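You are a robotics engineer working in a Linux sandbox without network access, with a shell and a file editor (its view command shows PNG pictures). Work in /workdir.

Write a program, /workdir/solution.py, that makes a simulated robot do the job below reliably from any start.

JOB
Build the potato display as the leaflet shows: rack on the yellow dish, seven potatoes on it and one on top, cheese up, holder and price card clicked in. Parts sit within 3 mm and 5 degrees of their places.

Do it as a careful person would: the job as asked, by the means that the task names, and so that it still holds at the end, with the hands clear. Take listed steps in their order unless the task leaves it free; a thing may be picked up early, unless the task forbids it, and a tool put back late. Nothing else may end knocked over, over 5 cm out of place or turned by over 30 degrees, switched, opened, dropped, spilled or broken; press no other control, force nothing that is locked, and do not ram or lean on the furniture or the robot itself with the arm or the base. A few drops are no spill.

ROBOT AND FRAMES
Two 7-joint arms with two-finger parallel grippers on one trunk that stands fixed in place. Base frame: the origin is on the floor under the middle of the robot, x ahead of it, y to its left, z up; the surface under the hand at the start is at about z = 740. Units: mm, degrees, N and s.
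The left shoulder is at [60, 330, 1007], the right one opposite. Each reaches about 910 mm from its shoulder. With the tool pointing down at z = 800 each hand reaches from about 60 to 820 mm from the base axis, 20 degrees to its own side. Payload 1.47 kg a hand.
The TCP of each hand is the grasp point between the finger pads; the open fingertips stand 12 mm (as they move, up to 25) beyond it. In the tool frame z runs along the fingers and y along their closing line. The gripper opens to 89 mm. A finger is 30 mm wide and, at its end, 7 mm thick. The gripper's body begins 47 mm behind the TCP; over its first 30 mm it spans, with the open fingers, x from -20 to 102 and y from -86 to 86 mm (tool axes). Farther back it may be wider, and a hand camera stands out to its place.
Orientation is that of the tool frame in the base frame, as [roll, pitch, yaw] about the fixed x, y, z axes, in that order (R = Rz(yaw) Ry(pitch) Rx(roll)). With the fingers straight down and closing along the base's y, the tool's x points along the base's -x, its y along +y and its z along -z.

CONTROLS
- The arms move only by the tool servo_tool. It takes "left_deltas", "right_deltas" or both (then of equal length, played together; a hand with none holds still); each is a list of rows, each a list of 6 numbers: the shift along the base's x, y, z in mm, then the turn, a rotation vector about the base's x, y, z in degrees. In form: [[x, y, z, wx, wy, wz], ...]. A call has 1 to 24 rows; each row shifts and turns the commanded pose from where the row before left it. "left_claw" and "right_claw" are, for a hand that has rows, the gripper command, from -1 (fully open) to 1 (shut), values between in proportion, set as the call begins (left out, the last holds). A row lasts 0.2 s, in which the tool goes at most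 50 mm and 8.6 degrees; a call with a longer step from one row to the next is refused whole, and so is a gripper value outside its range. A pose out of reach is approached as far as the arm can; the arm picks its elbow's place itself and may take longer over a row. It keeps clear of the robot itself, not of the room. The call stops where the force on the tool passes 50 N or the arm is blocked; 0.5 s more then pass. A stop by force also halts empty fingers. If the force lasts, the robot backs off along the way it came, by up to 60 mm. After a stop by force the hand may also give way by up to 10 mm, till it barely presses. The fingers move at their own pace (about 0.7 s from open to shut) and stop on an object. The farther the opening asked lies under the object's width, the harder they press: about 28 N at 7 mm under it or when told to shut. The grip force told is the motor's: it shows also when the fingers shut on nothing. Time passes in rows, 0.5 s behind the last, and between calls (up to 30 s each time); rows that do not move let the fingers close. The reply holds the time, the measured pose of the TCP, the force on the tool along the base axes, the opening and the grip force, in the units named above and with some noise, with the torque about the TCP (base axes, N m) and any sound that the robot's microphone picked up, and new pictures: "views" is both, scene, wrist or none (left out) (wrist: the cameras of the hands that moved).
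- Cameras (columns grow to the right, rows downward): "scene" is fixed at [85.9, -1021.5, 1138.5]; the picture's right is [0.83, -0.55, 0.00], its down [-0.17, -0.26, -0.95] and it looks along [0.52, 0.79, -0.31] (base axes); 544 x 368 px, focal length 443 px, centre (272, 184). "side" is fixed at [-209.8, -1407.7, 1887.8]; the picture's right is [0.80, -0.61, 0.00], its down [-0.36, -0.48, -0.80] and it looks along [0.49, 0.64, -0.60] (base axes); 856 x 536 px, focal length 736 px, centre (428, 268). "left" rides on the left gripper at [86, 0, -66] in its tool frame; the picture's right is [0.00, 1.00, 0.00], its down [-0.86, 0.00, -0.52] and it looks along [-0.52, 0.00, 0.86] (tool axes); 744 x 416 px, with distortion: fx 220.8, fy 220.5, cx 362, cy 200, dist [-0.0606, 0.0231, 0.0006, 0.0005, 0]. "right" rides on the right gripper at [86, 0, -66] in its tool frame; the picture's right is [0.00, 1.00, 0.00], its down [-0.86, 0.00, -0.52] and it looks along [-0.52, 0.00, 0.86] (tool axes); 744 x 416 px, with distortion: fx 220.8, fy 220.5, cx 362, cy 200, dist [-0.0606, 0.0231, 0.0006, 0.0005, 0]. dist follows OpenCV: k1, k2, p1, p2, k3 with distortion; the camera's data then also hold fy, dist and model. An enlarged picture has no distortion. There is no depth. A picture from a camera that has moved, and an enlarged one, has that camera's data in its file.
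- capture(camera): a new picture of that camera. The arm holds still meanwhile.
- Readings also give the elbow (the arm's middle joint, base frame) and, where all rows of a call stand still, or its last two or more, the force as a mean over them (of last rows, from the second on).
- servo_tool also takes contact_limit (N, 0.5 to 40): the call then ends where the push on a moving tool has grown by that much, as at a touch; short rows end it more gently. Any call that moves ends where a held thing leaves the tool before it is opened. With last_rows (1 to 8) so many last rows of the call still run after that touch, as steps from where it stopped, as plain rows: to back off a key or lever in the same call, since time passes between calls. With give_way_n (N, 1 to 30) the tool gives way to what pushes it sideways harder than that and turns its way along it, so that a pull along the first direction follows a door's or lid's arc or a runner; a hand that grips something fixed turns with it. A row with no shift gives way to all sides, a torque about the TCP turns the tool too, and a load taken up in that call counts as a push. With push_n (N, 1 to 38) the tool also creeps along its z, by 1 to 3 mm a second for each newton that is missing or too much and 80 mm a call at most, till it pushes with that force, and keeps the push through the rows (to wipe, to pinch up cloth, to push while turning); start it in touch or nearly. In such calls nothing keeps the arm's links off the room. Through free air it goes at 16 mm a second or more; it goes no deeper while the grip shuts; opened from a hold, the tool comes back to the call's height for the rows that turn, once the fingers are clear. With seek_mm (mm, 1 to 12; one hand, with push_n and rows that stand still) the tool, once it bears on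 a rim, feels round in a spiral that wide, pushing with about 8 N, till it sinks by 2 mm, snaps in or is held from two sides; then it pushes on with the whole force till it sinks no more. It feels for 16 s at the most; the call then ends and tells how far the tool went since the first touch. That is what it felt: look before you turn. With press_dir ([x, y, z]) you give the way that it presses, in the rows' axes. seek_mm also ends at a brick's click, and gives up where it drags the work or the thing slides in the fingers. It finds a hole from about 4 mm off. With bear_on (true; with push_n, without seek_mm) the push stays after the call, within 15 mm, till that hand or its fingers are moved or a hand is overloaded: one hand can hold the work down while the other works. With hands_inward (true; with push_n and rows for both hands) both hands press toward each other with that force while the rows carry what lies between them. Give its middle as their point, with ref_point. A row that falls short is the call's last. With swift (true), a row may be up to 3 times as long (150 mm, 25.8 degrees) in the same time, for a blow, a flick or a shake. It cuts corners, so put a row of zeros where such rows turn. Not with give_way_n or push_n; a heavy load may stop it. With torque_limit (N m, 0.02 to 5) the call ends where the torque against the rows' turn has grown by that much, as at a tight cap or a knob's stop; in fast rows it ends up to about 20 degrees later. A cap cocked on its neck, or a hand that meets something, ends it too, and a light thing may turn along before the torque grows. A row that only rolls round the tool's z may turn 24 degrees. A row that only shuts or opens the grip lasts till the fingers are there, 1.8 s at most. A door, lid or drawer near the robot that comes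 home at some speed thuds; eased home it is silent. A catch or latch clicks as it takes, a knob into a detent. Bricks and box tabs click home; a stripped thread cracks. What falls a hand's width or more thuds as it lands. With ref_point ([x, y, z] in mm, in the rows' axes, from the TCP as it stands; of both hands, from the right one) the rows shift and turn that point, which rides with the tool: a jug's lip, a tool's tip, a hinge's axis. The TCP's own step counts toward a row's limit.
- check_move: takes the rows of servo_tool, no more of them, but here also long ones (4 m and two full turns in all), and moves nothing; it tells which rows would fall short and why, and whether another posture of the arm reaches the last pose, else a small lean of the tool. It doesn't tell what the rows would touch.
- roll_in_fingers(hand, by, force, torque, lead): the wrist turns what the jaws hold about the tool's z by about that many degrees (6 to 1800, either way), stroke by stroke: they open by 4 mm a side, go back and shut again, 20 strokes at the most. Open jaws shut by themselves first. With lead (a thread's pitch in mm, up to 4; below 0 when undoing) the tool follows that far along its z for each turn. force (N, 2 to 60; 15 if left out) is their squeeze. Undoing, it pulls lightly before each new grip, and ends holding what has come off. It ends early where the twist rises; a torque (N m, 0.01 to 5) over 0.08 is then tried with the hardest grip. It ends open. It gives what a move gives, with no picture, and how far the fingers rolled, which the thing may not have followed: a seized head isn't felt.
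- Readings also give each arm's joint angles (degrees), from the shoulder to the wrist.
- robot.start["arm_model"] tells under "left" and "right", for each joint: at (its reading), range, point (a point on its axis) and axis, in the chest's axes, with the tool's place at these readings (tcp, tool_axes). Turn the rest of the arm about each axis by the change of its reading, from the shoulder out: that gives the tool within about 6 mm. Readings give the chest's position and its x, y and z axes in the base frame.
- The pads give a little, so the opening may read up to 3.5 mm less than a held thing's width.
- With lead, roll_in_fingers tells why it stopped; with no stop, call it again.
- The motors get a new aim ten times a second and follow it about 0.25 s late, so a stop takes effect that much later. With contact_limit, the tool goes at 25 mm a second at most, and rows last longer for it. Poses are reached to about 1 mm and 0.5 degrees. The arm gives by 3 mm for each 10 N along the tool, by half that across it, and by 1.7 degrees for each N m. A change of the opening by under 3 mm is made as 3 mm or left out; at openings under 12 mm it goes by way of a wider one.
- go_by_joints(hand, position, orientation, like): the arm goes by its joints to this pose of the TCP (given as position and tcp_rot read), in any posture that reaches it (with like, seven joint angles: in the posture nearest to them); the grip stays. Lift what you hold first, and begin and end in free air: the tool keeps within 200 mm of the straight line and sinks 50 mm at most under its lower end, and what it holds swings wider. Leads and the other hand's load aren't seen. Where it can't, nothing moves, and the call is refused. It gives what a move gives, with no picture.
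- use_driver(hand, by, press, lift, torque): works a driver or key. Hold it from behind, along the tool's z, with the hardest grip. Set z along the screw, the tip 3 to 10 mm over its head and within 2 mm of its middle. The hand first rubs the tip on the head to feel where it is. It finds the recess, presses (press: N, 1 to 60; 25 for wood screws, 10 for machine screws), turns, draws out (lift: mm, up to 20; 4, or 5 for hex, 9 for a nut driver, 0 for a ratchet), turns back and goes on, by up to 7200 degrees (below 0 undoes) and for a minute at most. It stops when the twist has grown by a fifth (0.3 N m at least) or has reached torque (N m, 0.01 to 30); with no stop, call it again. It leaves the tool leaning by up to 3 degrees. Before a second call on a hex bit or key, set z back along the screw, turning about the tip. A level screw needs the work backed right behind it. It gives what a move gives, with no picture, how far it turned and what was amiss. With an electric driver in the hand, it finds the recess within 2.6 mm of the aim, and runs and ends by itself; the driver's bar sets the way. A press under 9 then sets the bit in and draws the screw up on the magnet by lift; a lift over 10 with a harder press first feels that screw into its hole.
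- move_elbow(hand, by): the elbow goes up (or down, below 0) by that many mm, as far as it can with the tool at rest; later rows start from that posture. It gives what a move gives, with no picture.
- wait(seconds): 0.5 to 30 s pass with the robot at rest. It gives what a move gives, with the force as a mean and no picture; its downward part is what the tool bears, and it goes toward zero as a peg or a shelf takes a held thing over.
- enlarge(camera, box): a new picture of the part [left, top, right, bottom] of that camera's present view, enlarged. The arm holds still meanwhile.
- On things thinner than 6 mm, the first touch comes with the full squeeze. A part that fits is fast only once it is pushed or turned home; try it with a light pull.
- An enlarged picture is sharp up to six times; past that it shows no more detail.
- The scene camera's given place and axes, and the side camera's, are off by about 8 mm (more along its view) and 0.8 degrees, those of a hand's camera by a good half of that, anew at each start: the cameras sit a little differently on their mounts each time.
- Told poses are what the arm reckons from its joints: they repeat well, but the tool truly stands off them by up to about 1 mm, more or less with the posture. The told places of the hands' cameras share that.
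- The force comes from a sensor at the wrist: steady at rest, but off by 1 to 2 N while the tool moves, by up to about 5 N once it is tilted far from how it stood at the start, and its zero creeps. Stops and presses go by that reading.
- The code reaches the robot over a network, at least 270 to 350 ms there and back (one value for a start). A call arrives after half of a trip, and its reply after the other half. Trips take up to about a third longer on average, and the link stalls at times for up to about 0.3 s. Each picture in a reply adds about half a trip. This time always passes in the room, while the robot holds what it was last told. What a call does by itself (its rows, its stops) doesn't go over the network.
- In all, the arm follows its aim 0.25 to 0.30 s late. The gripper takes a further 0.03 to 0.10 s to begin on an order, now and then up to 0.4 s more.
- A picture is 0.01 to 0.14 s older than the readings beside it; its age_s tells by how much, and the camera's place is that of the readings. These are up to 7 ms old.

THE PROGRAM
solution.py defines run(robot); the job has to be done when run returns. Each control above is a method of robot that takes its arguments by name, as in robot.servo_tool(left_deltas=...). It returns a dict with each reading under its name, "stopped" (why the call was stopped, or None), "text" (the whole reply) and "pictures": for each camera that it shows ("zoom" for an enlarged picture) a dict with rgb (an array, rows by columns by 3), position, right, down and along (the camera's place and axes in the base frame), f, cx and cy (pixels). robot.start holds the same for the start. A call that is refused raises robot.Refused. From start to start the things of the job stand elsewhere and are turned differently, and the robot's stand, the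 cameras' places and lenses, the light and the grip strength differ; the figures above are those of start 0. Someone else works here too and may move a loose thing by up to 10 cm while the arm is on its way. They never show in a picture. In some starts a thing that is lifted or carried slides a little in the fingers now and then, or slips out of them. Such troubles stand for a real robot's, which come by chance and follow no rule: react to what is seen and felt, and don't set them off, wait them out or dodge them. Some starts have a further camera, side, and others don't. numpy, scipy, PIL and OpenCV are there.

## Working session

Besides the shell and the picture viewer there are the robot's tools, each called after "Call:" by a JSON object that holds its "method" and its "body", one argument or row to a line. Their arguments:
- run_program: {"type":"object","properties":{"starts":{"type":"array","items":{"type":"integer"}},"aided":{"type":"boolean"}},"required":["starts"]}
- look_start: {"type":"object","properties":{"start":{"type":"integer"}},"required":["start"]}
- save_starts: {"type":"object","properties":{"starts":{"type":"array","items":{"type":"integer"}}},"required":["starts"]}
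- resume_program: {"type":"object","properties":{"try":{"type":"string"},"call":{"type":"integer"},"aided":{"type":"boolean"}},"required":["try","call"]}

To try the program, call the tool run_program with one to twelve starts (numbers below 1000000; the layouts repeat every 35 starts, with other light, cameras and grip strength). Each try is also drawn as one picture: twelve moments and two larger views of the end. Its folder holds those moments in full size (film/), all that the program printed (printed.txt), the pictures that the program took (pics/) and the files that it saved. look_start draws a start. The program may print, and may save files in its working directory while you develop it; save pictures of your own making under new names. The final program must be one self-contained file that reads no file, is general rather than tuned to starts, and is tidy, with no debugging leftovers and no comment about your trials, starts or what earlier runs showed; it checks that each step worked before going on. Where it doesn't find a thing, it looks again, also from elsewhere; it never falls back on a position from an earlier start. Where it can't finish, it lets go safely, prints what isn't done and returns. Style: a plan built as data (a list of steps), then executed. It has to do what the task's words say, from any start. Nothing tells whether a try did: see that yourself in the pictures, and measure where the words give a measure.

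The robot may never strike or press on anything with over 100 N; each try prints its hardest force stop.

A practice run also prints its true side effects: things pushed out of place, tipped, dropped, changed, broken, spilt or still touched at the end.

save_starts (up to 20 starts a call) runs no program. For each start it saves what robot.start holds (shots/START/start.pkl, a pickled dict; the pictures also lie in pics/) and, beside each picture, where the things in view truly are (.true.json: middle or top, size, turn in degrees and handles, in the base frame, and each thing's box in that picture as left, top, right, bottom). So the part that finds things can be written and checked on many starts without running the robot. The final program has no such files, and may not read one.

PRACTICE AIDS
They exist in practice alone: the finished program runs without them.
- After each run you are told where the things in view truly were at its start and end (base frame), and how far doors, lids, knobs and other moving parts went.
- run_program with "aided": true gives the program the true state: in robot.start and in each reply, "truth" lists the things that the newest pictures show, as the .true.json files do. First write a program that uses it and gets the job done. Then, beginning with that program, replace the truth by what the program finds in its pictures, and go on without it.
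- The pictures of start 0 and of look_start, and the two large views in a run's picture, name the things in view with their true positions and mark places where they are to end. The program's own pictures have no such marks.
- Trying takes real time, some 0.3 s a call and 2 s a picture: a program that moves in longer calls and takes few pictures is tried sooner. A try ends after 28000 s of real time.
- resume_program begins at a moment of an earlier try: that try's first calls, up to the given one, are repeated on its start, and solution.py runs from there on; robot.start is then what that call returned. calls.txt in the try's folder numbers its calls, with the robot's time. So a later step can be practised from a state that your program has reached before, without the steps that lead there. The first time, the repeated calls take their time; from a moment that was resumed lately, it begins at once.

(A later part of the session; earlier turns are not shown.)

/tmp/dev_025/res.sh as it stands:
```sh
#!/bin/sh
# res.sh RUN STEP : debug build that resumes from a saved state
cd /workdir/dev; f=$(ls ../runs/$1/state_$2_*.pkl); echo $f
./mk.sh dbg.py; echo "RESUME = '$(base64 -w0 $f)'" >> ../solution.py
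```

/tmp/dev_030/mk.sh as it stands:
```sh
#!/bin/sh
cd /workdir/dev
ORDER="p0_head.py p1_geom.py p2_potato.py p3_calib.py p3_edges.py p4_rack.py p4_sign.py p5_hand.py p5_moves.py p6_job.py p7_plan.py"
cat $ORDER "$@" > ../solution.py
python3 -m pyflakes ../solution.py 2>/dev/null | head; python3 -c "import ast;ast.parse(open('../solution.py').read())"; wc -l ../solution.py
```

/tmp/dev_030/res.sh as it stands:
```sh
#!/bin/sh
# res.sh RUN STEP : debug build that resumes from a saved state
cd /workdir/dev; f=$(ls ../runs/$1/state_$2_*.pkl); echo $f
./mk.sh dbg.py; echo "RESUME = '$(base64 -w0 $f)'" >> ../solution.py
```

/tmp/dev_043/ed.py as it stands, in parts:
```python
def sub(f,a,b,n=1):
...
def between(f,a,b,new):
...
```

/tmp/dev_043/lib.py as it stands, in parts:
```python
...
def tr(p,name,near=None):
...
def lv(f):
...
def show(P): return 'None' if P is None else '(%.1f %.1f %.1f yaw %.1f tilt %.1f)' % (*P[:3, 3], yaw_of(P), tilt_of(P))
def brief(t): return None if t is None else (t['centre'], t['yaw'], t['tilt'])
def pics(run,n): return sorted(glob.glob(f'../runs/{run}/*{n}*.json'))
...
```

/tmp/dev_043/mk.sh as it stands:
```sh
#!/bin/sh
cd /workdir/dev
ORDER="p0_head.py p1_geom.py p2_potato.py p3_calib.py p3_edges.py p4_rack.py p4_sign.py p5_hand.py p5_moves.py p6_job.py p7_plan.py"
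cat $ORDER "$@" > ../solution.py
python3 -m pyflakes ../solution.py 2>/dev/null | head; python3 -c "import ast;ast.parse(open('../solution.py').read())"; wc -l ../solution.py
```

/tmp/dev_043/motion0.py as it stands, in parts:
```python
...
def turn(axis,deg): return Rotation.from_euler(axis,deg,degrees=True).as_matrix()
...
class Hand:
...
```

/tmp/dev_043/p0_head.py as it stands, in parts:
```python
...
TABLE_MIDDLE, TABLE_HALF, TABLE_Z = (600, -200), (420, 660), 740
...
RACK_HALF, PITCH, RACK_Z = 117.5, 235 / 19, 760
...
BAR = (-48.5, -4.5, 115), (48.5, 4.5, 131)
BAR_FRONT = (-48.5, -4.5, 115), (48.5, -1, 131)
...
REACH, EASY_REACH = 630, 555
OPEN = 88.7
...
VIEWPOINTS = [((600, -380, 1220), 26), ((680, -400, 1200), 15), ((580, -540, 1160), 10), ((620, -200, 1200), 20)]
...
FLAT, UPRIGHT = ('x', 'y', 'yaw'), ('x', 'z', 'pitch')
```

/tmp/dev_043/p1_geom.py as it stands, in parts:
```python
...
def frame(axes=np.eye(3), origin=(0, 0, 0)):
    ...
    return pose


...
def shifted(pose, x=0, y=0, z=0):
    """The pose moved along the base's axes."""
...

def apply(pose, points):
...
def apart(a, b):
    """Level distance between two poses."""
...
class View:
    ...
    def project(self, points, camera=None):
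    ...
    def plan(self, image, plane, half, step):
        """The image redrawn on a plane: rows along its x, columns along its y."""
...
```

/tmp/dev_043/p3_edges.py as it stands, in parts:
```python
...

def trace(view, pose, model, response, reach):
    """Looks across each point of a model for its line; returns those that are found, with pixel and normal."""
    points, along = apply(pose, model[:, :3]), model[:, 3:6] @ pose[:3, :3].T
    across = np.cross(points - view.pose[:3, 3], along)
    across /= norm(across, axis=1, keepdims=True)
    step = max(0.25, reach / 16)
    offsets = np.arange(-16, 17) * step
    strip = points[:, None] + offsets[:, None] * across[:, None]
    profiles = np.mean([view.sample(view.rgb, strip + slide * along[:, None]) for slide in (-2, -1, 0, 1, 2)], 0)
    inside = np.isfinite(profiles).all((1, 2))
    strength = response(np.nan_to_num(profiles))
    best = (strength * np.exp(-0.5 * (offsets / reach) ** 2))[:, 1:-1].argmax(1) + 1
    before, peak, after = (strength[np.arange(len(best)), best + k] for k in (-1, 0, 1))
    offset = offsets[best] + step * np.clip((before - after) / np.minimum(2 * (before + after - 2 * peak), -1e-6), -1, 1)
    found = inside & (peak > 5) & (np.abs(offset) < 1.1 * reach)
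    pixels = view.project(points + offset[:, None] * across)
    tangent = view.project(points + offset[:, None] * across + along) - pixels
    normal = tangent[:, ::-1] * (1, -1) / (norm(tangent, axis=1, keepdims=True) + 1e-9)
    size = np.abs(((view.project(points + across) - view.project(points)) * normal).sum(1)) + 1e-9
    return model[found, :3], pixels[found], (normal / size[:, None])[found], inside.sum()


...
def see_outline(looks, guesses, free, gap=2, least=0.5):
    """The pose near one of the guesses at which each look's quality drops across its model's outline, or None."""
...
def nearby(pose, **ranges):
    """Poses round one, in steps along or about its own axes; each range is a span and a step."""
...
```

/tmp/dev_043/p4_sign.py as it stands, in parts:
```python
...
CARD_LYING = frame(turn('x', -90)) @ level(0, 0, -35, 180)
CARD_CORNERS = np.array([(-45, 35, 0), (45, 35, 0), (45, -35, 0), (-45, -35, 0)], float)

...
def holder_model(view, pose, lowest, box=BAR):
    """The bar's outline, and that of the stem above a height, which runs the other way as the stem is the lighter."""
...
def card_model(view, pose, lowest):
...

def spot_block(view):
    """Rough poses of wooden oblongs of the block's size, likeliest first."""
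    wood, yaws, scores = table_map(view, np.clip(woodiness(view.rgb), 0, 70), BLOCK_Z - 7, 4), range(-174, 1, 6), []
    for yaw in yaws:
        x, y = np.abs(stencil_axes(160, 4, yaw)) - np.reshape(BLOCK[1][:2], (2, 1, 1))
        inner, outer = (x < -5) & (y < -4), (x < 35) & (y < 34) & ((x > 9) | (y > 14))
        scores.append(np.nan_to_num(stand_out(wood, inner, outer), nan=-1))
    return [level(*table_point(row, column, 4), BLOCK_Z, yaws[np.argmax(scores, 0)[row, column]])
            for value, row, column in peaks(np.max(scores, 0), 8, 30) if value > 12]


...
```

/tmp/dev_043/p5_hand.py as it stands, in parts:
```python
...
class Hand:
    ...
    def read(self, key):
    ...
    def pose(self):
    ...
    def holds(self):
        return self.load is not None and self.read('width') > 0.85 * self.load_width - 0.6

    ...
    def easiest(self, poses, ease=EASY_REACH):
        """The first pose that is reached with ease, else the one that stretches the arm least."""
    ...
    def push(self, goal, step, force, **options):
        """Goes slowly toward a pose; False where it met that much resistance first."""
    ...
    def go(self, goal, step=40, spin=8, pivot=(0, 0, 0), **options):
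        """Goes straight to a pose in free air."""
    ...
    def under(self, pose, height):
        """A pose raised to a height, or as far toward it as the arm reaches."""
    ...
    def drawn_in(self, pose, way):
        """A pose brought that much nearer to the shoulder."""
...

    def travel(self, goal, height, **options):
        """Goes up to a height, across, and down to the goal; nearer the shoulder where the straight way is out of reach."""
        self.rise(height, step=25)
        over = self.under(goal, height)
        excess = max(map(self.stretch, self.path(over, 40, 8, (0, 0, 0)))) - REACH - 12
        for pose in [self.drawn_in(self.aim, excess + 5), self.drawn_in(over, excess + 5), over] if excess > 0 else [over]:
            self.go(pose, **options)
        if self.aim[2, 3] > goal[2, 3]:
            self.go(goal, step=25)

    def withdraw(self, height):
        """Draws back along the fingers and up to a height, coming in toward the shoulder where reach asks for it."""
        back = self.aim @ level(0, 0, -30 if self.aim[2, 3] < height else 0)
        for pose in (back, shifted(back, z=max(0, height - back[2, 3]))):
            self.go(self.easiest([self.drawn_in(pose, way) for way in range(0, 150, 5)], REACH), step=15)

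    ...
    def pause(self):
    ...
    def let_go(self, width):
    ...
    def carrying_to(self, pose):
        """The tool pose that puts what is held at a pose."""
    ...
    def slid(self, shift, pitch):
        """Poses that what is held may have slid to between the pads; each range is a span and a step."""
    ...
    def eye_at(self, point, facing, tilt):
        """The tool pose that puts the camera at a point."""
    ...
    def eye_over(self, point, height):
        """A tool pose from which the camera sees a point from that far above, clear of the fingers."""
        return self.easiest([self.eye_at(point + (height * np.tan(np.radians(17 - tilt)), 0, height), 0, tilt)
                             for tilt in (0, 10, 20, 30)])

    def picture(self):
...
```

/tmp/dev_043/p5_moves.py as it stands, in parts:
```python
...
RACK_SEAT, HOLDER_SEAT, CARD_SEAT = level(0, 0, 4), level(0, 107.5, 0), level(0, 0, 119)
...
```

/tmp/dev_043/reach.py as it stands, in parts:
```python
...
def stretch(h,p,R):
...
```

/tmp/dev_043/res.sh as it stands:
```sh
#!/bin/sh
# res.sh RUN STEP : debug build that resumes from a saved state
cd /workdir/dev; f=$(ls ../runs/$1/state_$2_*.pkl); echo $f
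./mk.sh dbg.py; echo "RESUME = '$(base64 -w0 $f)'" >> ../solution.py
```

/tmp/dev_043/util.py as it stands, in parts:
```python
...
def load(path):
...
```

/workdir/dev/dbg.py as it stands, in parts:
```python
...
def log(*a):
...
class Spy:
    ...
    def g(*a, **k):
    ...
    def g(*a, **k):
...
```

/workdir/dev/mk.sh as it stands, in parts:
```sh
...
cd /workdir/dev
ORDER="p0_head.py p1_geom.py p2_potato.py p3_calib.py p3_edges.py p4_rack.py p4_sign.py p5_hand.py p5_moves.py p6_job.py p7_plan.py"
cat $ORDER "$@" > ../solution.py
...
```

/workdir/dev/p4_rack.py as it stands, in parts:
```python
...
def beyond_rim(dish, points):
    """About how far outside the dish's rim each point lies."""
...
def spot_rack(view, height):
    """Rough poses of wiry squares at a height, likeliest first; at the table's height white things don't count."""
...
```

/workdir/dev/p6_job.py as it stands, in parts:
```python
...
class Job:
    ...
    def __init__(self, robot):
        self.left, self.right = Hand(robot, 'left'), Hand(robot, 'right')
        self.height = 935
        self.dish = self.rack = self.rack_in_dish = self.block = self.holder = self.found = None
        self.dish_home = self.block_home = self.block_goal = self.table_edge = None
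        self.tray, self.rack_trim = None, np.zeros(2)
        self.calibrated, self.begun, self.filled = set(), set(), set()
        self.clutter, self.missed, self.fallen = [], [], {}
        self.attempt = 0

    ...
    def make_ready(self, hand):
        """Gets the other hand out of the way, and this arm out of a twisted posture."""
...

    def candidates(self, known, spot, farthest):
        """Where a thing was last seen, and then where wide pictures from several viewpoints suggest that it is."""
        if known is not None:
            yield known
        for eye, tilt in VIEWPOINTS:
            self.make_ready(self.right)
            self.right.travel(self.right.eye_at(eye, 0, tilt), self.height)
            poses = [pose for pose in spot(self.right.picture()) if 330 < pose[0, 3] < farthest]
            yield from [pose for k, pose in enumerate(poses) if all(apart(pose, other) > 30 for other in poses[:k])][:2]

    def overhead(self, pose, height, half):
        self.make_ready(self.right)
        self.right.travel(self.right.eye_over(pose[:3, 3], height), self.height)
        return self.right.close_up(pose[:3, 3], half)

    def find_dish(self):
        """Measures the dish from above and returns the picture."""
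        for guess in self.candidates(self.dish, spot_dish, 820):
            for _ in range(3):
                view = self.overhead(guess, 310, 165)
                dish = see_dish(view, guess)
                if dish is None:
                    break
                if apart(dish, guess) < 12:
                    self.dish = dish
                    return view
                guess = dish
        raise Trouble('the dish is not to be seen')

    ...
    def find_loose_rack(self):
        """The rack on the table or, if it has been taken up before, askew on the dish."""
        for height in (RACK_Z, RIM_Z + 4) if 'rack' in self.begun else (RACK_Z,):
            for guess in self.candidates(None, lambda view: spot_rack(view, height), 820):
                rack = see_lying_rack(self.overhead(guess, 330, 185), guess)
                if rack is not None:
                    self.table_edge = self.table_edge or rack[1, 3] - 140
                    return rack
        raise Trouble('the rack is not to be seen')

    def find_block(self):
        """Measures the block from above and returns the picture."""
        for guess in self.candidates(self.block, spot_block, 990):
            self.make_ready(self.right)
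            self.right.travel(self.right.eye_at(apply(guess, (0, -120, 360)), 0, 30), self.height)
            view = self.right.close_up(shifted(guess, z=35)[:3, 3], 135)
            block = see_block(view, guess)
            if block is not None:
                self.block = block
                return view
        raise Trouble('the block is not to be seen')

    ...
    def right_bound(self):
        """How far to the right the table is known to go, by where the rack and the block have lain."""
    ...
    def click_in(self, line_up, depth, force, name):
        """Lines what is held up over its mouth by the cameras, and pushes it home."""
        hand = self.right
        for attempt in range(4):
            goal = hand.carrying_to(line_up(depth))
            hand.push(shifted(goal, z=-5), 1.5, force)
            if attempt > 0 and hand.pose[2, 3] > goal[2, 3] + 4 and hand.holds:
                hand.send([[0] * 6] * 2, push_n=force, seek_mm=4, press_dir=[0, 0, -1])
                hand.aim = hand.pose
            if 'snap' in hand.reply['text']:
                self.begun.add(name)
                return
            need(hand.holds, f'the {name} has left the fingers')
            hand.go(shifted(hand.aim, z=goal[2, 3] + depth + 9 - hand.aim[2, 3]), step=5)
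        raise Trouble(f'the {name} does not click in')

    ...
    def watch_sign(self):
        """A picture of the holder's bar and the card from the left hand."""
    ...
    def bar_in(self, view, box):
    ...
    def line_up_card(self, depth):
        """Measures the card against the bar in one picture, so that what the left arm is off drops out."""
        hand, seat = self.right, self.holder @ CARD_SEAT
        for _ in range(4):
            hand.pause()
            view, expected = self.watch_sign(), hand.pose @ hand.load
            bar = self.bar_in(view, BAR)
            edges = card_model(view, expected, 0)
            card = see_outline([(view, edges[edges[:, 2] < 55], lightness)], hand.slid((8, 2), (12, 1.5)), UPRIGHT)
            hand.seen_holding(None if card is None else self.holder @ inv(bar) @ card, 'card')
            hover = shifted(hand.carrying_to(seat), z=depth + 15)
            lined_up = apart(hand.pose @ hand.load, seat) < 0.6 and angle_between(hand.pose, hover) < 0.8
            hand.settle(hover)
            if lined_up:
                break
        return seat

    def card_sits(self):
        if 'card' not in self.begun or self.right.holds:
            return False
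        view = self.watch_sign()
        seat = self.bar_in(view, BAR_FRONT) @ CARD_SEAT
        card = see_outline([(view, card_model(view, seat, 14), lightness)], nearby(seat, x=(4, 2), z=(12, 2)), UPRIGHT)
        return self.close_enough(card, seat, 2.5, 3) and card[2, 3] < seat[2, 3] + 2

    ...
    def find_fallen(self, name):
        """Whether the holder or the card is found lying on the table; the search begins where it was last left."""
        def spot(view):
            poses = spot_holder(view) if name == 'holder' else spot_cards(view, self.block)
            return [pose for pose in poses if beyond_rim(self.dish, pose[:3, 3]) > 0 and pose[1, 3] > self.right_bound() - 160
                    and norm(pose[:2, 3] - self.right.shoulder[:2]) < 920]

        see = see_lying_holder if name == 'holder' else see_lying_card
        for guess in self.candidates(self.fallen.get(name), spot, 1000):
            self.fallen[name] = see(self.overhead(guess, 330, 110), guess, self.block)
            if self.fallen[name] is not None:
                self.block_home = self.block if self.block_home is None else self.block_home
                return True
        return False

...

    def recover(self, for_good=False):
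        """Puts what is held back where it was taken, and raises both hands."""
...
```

```bash
cd /workdir/dev; grep -n "findlooserack" ../runs/044_start192/log.txt | head -8; cat > /tmp/a.py <<'E'
from lib import *
f=pics('044_start192','findlooserack_rw')[0]
p,v=lv(f[:-5]); print(f,[show(q) for q in spot_rack(v,RACK_Z)], brief(tr(p,'potato rack')))
import shutil; shutil.copy(f[:-5]+'.png','/tmp/g.png')
class H: pass
import pickle
st=pickle.load(open('../shots/0/start.pkl','rb'))
class R: start=st
h=Hand(R,'right')
for d in (700,750,800,850,900,950):
    print(d,[round(h.stretch(h.eye_over(np.array([60+d*np.cos(a),-330+d*np.sin(a),z]),H))) for z,H in ((760,330),(811,310)) for a in np.radians([-40,0,30,45])])
E
./py /tmp/a.py
```

```text
25:    ! #77 findlooserack 124s r [566.9, 251.3, 989.7] [0.1, 0.3, -0.7] 88.8 [51, 69, 38, 17, -62, 83, 61] right hand out of reach, approached as far as the arm can: row 1 (row 1: the arm is stretched; short by 31.0 mm and 0.0 degrees)
26:    ! #80 findlooserack 127s r [566.7, 252.3, 989.7] [0.2, -0.3, -0.5] 88.8 [50, 68, 38, 19, -62, 83, 62] right hand out of reach, approached as far as the arm can: row 1 (row 1: the arm is stretched; short by 33.0 mm and 0.0 degrees)
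27:    ! #83 findlooserack 131s r [567.1, 252.7, 989.3] [0.2, -0.3, -0.6] 88.8 [50, 67, 38, 20, -62, 82, 63] right hand out of reach, approached as far as the arm can: row 1 (row 1: the arm is stretched; short by 33.0 mm and 0.0 degrees)
28:  TROUBLE #85 ['x', 'setrack', 'findlooserack'] the right hand cannot get to where it should
30:    ! #99 findlooserack 158s r [555.2, 258.9, 990.1] [0.2, -0.2, -0.2] 88.8 [53, 69, 35, 16, -60, 84, 62] right hand out of reach, approached as far as the arm can: row 1 (row 1: the arm is stretched; short by 27.0 mm and 0.0 degrees)
31:    ! #102 findlooserack 161s r [555.4, 259.5, 990.3] [-0.2, -0.2, -0.4] 88.8 [52, 67, 35, 20, -59, 83, 63] right hand out of reach, approached as far as the arm can: row 1 (row 1: the arm is stretched; short by 30.0 mm and 0.0 degrees)
32:    ! #105 findlooserack 165s r [555.4, 260.5, 989.4] [0.2, -0.3, -0.4] 88.8 [52, 67, 35, 21, -59, 82, 63] right hand out of reach, approached as far as the arm can: row 1 (row 1: the arm is stretched; short by 30.0 mm and 0.0 degrees)
33:  TROUBLE #107 ['x', 'setrack', 'findlooserack'] the right hand cannot get to where it should
../runs/044_start192/019_findlooserack_rw.json ['(750.0 328.0 760.0 yaw 12.0 tilt 0.0)', '(480.0 -512.0 760.0 yaw 12.0 tilt 0.0)', '(882.0 -140.0 760.0 yaw 42.0 tilt 0.0)'] ([480.0, -515.0, 765.0], -164.0, 0)
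700 [552, 508, 534, 514, 510, 522, 547, 528]
750 [542, 555, 512, 559, 555, 486, 527, 572]
800 [588, 518, 559, 605, 600, 532, 572, 617]
850 [634, 566, 606, 652, 646, 579, 619, 663]
900 [682, 614, 654, 699, 693, 627, 665, 709]
950 [729, 662, 701, 746, 740, 675, 713, 756]
```

View /tmp/g.png

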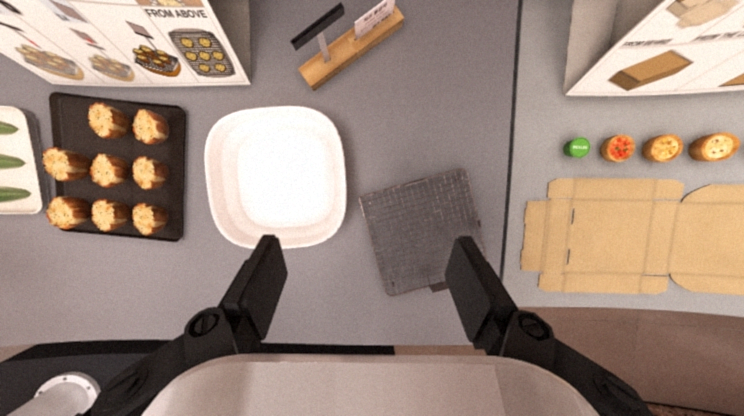

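```bash
cd /workdir/dev; cp -r /workdir/dev /tmp/dev_044; cat > /tmp/e.py <<'E'
from ed import *
sub('p3_edges.py','''def trace(view, pose''','''def likeness(view, plane, half):
    """A quality that is highest at the colour that a patch of a plane has."""
    colour = np.median(np.nan_to_num(view.plan(view.rgb, plane, half, 2)).reshape(-1, 3), 0)
    return lambda rgb: -60 * norm(np.log((rgb + 20) / (colour + 20)), axis=-1)


def trace(view, pose''')
sub('p4_sign.py','''def spot_block(view):''','''def see_card_at_bar(view, holder, guesses, heights):
    """The pose of a card in the plane of the holder's bar, going by its edges between two heights; or None."""
    likely = guesses[len(guesses) // 2]
    corners = view.project(apply(holder, list(itertools.product(*zip(*BAR)))))
    cv2.fillConvexPoly(view.rgb, cv2.convexHull(corners.astype(np.int32)), (np.nan,) * 3)
    edges = card_model(view, likely, heights[0])
    return see_outline([(view, edges[edges[:, 2] < heights[1]], likeness(view, likely @ CARD_FACE, (32, 12)))], guesses, UPRIGHT)


def spot_block(view):''')
sub('p4_sign.py','''CARD_CORNERS =''','''CARD_FACE = frame(turn('x', 90), (0, 0, 32))
CARD_CORNERS =''')
sub('p6_job.py','''            edges = card_model(view, expected, 0)
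            card = see_outline([(view, edges[edges[:, 2] < 55], lightness)], hand.slid((8, 2), (12, 1.5)), UPRIGHT)
''','''            card = see_card_at_bar(view, bar, hand.slid((10, 2), (12, 1.5)), (0, 55))
''')
sub('p6_job.py','''            view, expected = self.watch_sign(), hand.pose @ hand.load
''','''            view = self.watch_sign()
''')
sub('p6_job.py','''        seat = self.bar_in(view, BAR_FRONT) @ CARD_SEAT
        card = see_outline([(view, card_model(view, seat, 14), lightness)], nearby(seat, x=(4, 2), z=(12, 2)), UPRIGHT)
''','''        bar = self.bar_in(view, BAR_FRONT)
        seat = bar @ CARD_SEAT
        card = see_card_at_bar(view, bar, nearby(seat, x=(4, 2), z=(12, 2)), (18, 71))
''')
sub('p6_job.py','''hand.push(shifted(goal, z=-5), 1.5, force)''','''hand.push(shifted(goal, z=-9), 1.5, force)''')
between('p6_job.py','    def candidates(self','    def overhead(','''    def candidates(self, known, spot, farthest, nearest=330):
        """Where a thing was last seen, and then where wide pictures from several viewpoints suggest that it is."""
        def in_bounds(x, y):
            return x > nearest and y < self.tray[1, 3] and norm((x, y) - self.right.shoulder[:2]) < farthest

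        if known is not None:
            yield known
        for eye, tilt in VIEWPOINTS:
            self.make_ready(self.right)
            self.right.travel(self.right.eye_at(eye, 0, tilt), self.height)
            poses = [pose for pose in spot(self.right.picture()) if in_bounds(*pose[:2, 3])]
            yield from [pose for k, pose in enumerate(poses) if all(apart(pose, other) > 30 for other in poses[:k])][:2]

''')
sub('p6_job.py','spot_dish, 820','spot_dish, 790')
sub('p6_job.py','spot_rack(view, height), 820','spot_rack(view, height), 790')
sub('p6_job.py','''self.right.travel(self.right.eye_at(apply(guess, (0, -120, 360)), 0, 30), self.height)''','''self.right.travel(self.right.in_reach(self.right.eye_at(apply(guess, (0, -120, 360)), 0, 30)), self.height)''')
sub('p6_job.py','''if beyond_rim(self.dish, pose[:3, 3]) > 0 and pose[1, 3] > self.right_bound() - 160
                    and norm(pose[:2, 3] - self.right.shoulder[:2]) < 920]''','''if beyond_rim(self.dish, pose[:3, 3]) > 0 and pose[1, 3] > self.right_bound() - 160]''')
sub('p6_job.py','self.fallen.get(name), spot, 1000)','self.fallen.get(name), spot, 920, 215)')
sub('p5_hand.py','''    def travel(self, goal''','''    def in_reach(self, pose):
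        """A pose drawn in toward the shoulder as far as the arm's reach asks."""
        return self.easiest([self.drawn_in(pose, way) for way in range(0, 150, 5)], REACH)

    def travel(self, goal''')
sub('p5_hand.py','''            self.go(self.easiest([self.drawn_in(pose, way) for way in range(0, 150, 5)], REACH), step=15)''','''            self.go(self.in_reach(pose), step=15)''')
sub('p5_hand.py','''        return self.easiest([self.eye_at(point + (height * np.tan(np.radians(17 - tilt)), 0, height), 0, tilt)
                             for tilt in (0, 10, 20, 30)])''','''        poses = [self.eye_at(point + (height * np.tan(np.radians(17 - tilt)), 0, height), 0, tilt) for tilt in (0, 10, 20, 30)]
        return self.in_reach(self.easiest(poses))''')
sub('p5_hand.py','''self.read('width') > 0.85 * self.load_width - 0.6''','''0.85 * self.load_width - 0.6 < self.read('width') < self.load_width + 12''')
between('p6_job.py','    def recover(self','@@END@@','') if False else None
s=open('p6_job.py').read(); k=s.index('    def recover(self')
open('p6_job.py','w').write(s[:k]+'''    def put_back(self, hand):
        """Sets what a hand holds down where it was taken, unless something is in the way."""
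        source = hand.carrying_to(hand.source)
        hand.travel(hand.under(source, source[2, 3] + 40), self.height)
        hand.push(shifted(source, z=-1), 3, 5)
        if hand.pose[2, 3] < source[2, 3] + 5:
            hand.let_go(hand.load_width + 14)

    def recover(self, for_good=False):
        """Puts what is held back and raises both hands; for good, what cannot be put back is set down where it is."""
        for hand in (self.left, self.right):
            hand.pause()
            hand.aim = hand.pose
            if hand.holds:
                with contextlib.suppress(Trouble):
                    self.put_back(hand)
            if hand.holds and for_good:
                hand.push(shifted(hand.aim, z=TABLE_Z + 25 - hand.aim[2, 3]), 5, 3)
                hand.let_go(hand.load_width + 14)
            if not hand.holds and (hand.load is not None or hand.read('width') < 10):
                hand.let_go(hand.read('width') + 20)
            hand.withdraw(self.height)
            if not hand.holds:
                hand.let_go(OPEN)
''')
sub('p6_job.py','self.dish_home = self.block_home = self.block_goal = self.table_edge','self.dish_home = self.block_home = self.table_edge')
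E
./py /tmp/e.py; cat > /tmp/a.py <<'E'
from lib import *
S={}
_fo=fit_outline
import lib
def fo(*a):
    r=_fo(*a); S['s']=r[1]; return r
lib.fit_outline=fo
def six(M): return np.r_[M[:3, 3], Rotation.from_matrix(M[:3, :3]).as_rotvec(degrees=True)][[0,2,4]]
fs=sorted(glob.glob('../runs/04[34]_*/*cardsits_lz.json')+glob.glob('../runs/02[2-6]_*/*cardsits_lz.json'))
rows=[]
for f in fs:
    p,v=lv(f[:-5])
    if 'job' not in p: continue
    H=np.array(p['job']['holder'])
    bar=see_outline([(v,holder_model(v,H,95,BAR_FRONT),lightness)],nearby(H,x=(6,1.5),z=(6,1.5)),UPRIGHT,least=0.4)
    if bar is None: print(f,'no bar'); continue
    seat=bar@CARD_SEAT; G=nearby(seat,x=(4,2),z=(12,2))
    a=see_outline([(v,card_model(v,seat,14),lightness)],G,UPRIGHT); sa=S['s']
    b=see_card_at_bar(v,bar,G,(18,71)); sb=S['s']
    da=six(inv(seat)@a) if a is not None else np.full(3,np.nan); db=six(inv(seat)@b) if b is not None else np.full(3,np.nan)
    rows.append((sa,sb,*da,*db))
    if not np.abs(da-db).max()<0.3 or sb<0.75: print(f[8:40],'%.2f %.2f'%(sa,sb),da,db)
R=np.array(rows); print(len(R),np.nanpercentile(R,[0,50,100],axis=0))
E
./py /tmp/a.py
```

```text
023_start73/138_cardsits_lz.json 0.00 0.24 [nan nan nan] [nan nan nan]
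023_start73/140_cardsits_lz.json 0.00 0.22 [nan nan nan] [nan nan nan]
023_start73/143_cardsits_lz.json 0.00 0.22 [nan nan nan] [nan nan nan]
023_start73/145_cardsits_lz.json 0.00 0.24 [nan nan nan] [nan nan nan]
023_start73/148_cardsits_lz.json 0.00 0.22 [nan nan nan] [nan nan nan]
023_start73/151_cardsits_lz.json 0.00 0.24 [nan nan nan] [nan nan nan]
023_start81/135_cardsits_lz.json 0.79 0.92 [0.46 0.87 1.4 ] [0.78 0.78 1.03]
043_start183/140_cardsits_lz.jso 0.87 0.95 [ 0.38 -0.13 -0.08] [ 0.89 -0.35 -0.67]
044_start187/148_cardsits_lz.jso 0.73 0.74 [-1.83  0.48  1.26] [-1.85  0.52  1.27]
30 [[ 0.    0.22 -1.83 -0.61 -1.67 -1.85 -0.5  -1.66]
 [ 1.    1.   -0.06  0.35  0.01 -0.06  0.41  0.02]
 [ 1.    1.    0.48  1.45  1.4   0.89  1.59  1.27]]
```

```bash
cd /workdir/dev; ./res.sh 044_start186 22; cat rep.py
```

```text
../runs/044_start186/state_22_call782.pkl
2232 ../solution.py
import sys,glob,re,os
# short report of runs: rep.py 015
for d in sorted(glob.glob('/workdir/runs/%s_*'%sys.argv[1]),key=lambda d:int(d.split('start')[-1])):
    if not os.path.exists(d+'/log.txt'): print(d,'no log'); continue
    L=open(d+'/log.txt').read().split('\n')
    offs=[eval(re.search(r'\[.*\]',l).group()) for l in L if 'OFF' in l and 'True' in l]
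    print('==',os.path.basename(d),'acts',sum(l.startswith('ACT') for l in L),'worst off %.1f mm %.1f deg'%(max([(o[0]**2+o[1]**2)**.5 for o in offs]+[0]),max([max(map(abs,o[3:])) for o in offs]+[0])),L[-2][:40])
    n=0
    for l in L:
        m=re.search(r'in hand \w+ (\[.*\])',l)
        big=m and (max(map(abs,eval(m.group(1))[:3]))>3.5 or max(map(abs,eval(m.group(1))[3:]))>3)
        odd='GRIP' in l and not re.search(r'\((0|180), (0|20), 65\)',l)
        if 'TROUBLE' in l or ('OFF' in l and 'False' in l) or big or odd or ('!' in l and 'snap' not in l) or 'Error' in l:
            n+=1
            if n<=int(sys.argv[2]) if len(sys.argv)>2 else n<=10: print('  ',re.sub(r"'x', ",'',l.strip())[:190])
```

Call:
{"method": "resume_program", "body": {
  "try": "044_start186",
  "call": 782,
  "aided": true
}}

```text
start 186: the program ran to its end; ended at 1346 s after 71 calls; force stops 0; side effects: none; picture: runs/045_start186/film.png
truly, at the start (base frame, mm): square yellow dish middle [579.0, -114.0, 776.0], turned -85.0 degrees; potato rack middle [507.0, -452.0, 765.0], turned -56.0 degrees; cheese potato middle [507.0, 120.0, 764.0], turned -176.0 degrees; cheese potato middle [506.0, 206.0, 764.0], turned 177.0 degrees; cheese potato middle [503.0, 288.0, 764.0], turned 2.0 degrees; cheese potato middle [605.0, 121.0, 764.0], turned -179.0 degrees; cheese potato middle [602.0, 203.0, 764.0], turned -3.0 degrees; cheese potato middle [603.0, 293.0, 764.0], turned -174.0 degrees; cheese potato middle [701.0, 118.0, 764.0], turned 5.0 degrees; cheese potato middle [702.0, 208.0, 764.0], turned 179.0 degrees; card holder middle [823.0, -383.0, 811.0], turned -63.0 degrees; cheese potato price card middle [876.0, -485.0, 781.0], turned -63.0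 degrees; dark baking tray middle [603.0, 205.0, 746.0], turned -89.0 degrees; uncapped kale pouch middle [557.0, 450.0, 806.0], turned -87.0 degrees; uncapped kale pouch middle [627.0, 450.0, 806.0], turned -92.0 degrees
truly, at the end (base frame, mm): square yellow dish middle [579.0, -114.0, 776.0], turned -85.0 degrees; potato rack middle [579.0, -114.0, 820.0], turned -85.0 degrees; cheese potato middle [651.0, -155.0, 835.0], turned -85.0 degrees; cheese potato middle [578.0, -113.0, 874.0], turned -85.0 degrees; cheese potato middle [578.0, -114.0, 835.0], turned -85.0 degrees; cheese potato middle [643.0, -59.0, 835.0], turned -85.0 degrees; cheese potato middle [585.0, -190.0, 835.0], turned -85.0 degrees; cheese potato middle [511.0, -167.0, 835.0], turned -85.0 degrees; cheese potato middle [571.0, -37.0, 835.0], turned -85.0 degrees; cheese potato middle [504.0, -72.0, 835.0], turned -85.0 degrees; card holder middle [687.0, -104.0, 881.0], turned -85.0 degrees; cheese potato price card middle [687.0, -104.0, 969.0], turned -85.0 degrees; uncapped kale pouch middle [557.0, 450.0, 806.0], turned -87.0 degrees; uncapped carrot pouch middle [557.0, 570.0, 806.0], turned -93.0 degrees; uncapped kale pouch middle [627.0, 450.0, 806.0], turned -92.0 degrees; uncapped carrot pouch middle [627.0, 570.0, 806.0], turned -88.0 degrees
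truly, parts that move: pizza box inner wall turns from 90 (shut) to 0 (open) degrees: 0 at the start, 0 to 0 on the way, 0 at the end; pizza box left front ear turns from 90 (shut) to 0 (open) degrees: -0 at the start, -0 to -0 on the way, -0 at the end
The potato display is built.
```

```bash
cd /workdir/dev; ./mk.sh dbg.py; tail -3 ../solution.py; ls ../runs | tail -3; df -h /workdir | tail -1
```

```text
2232 ../solution.py
def _drag(self, card, stop, spin):
    log('    DRAG to', np.round(stop[:2]), 'spin %.0f' % spin); return _dc(self, card, stop, spin)
Job.drag_card = _drag
044_start193
044_start194
045_start186
/dev/vda        252G   11G   71G  13% /
```

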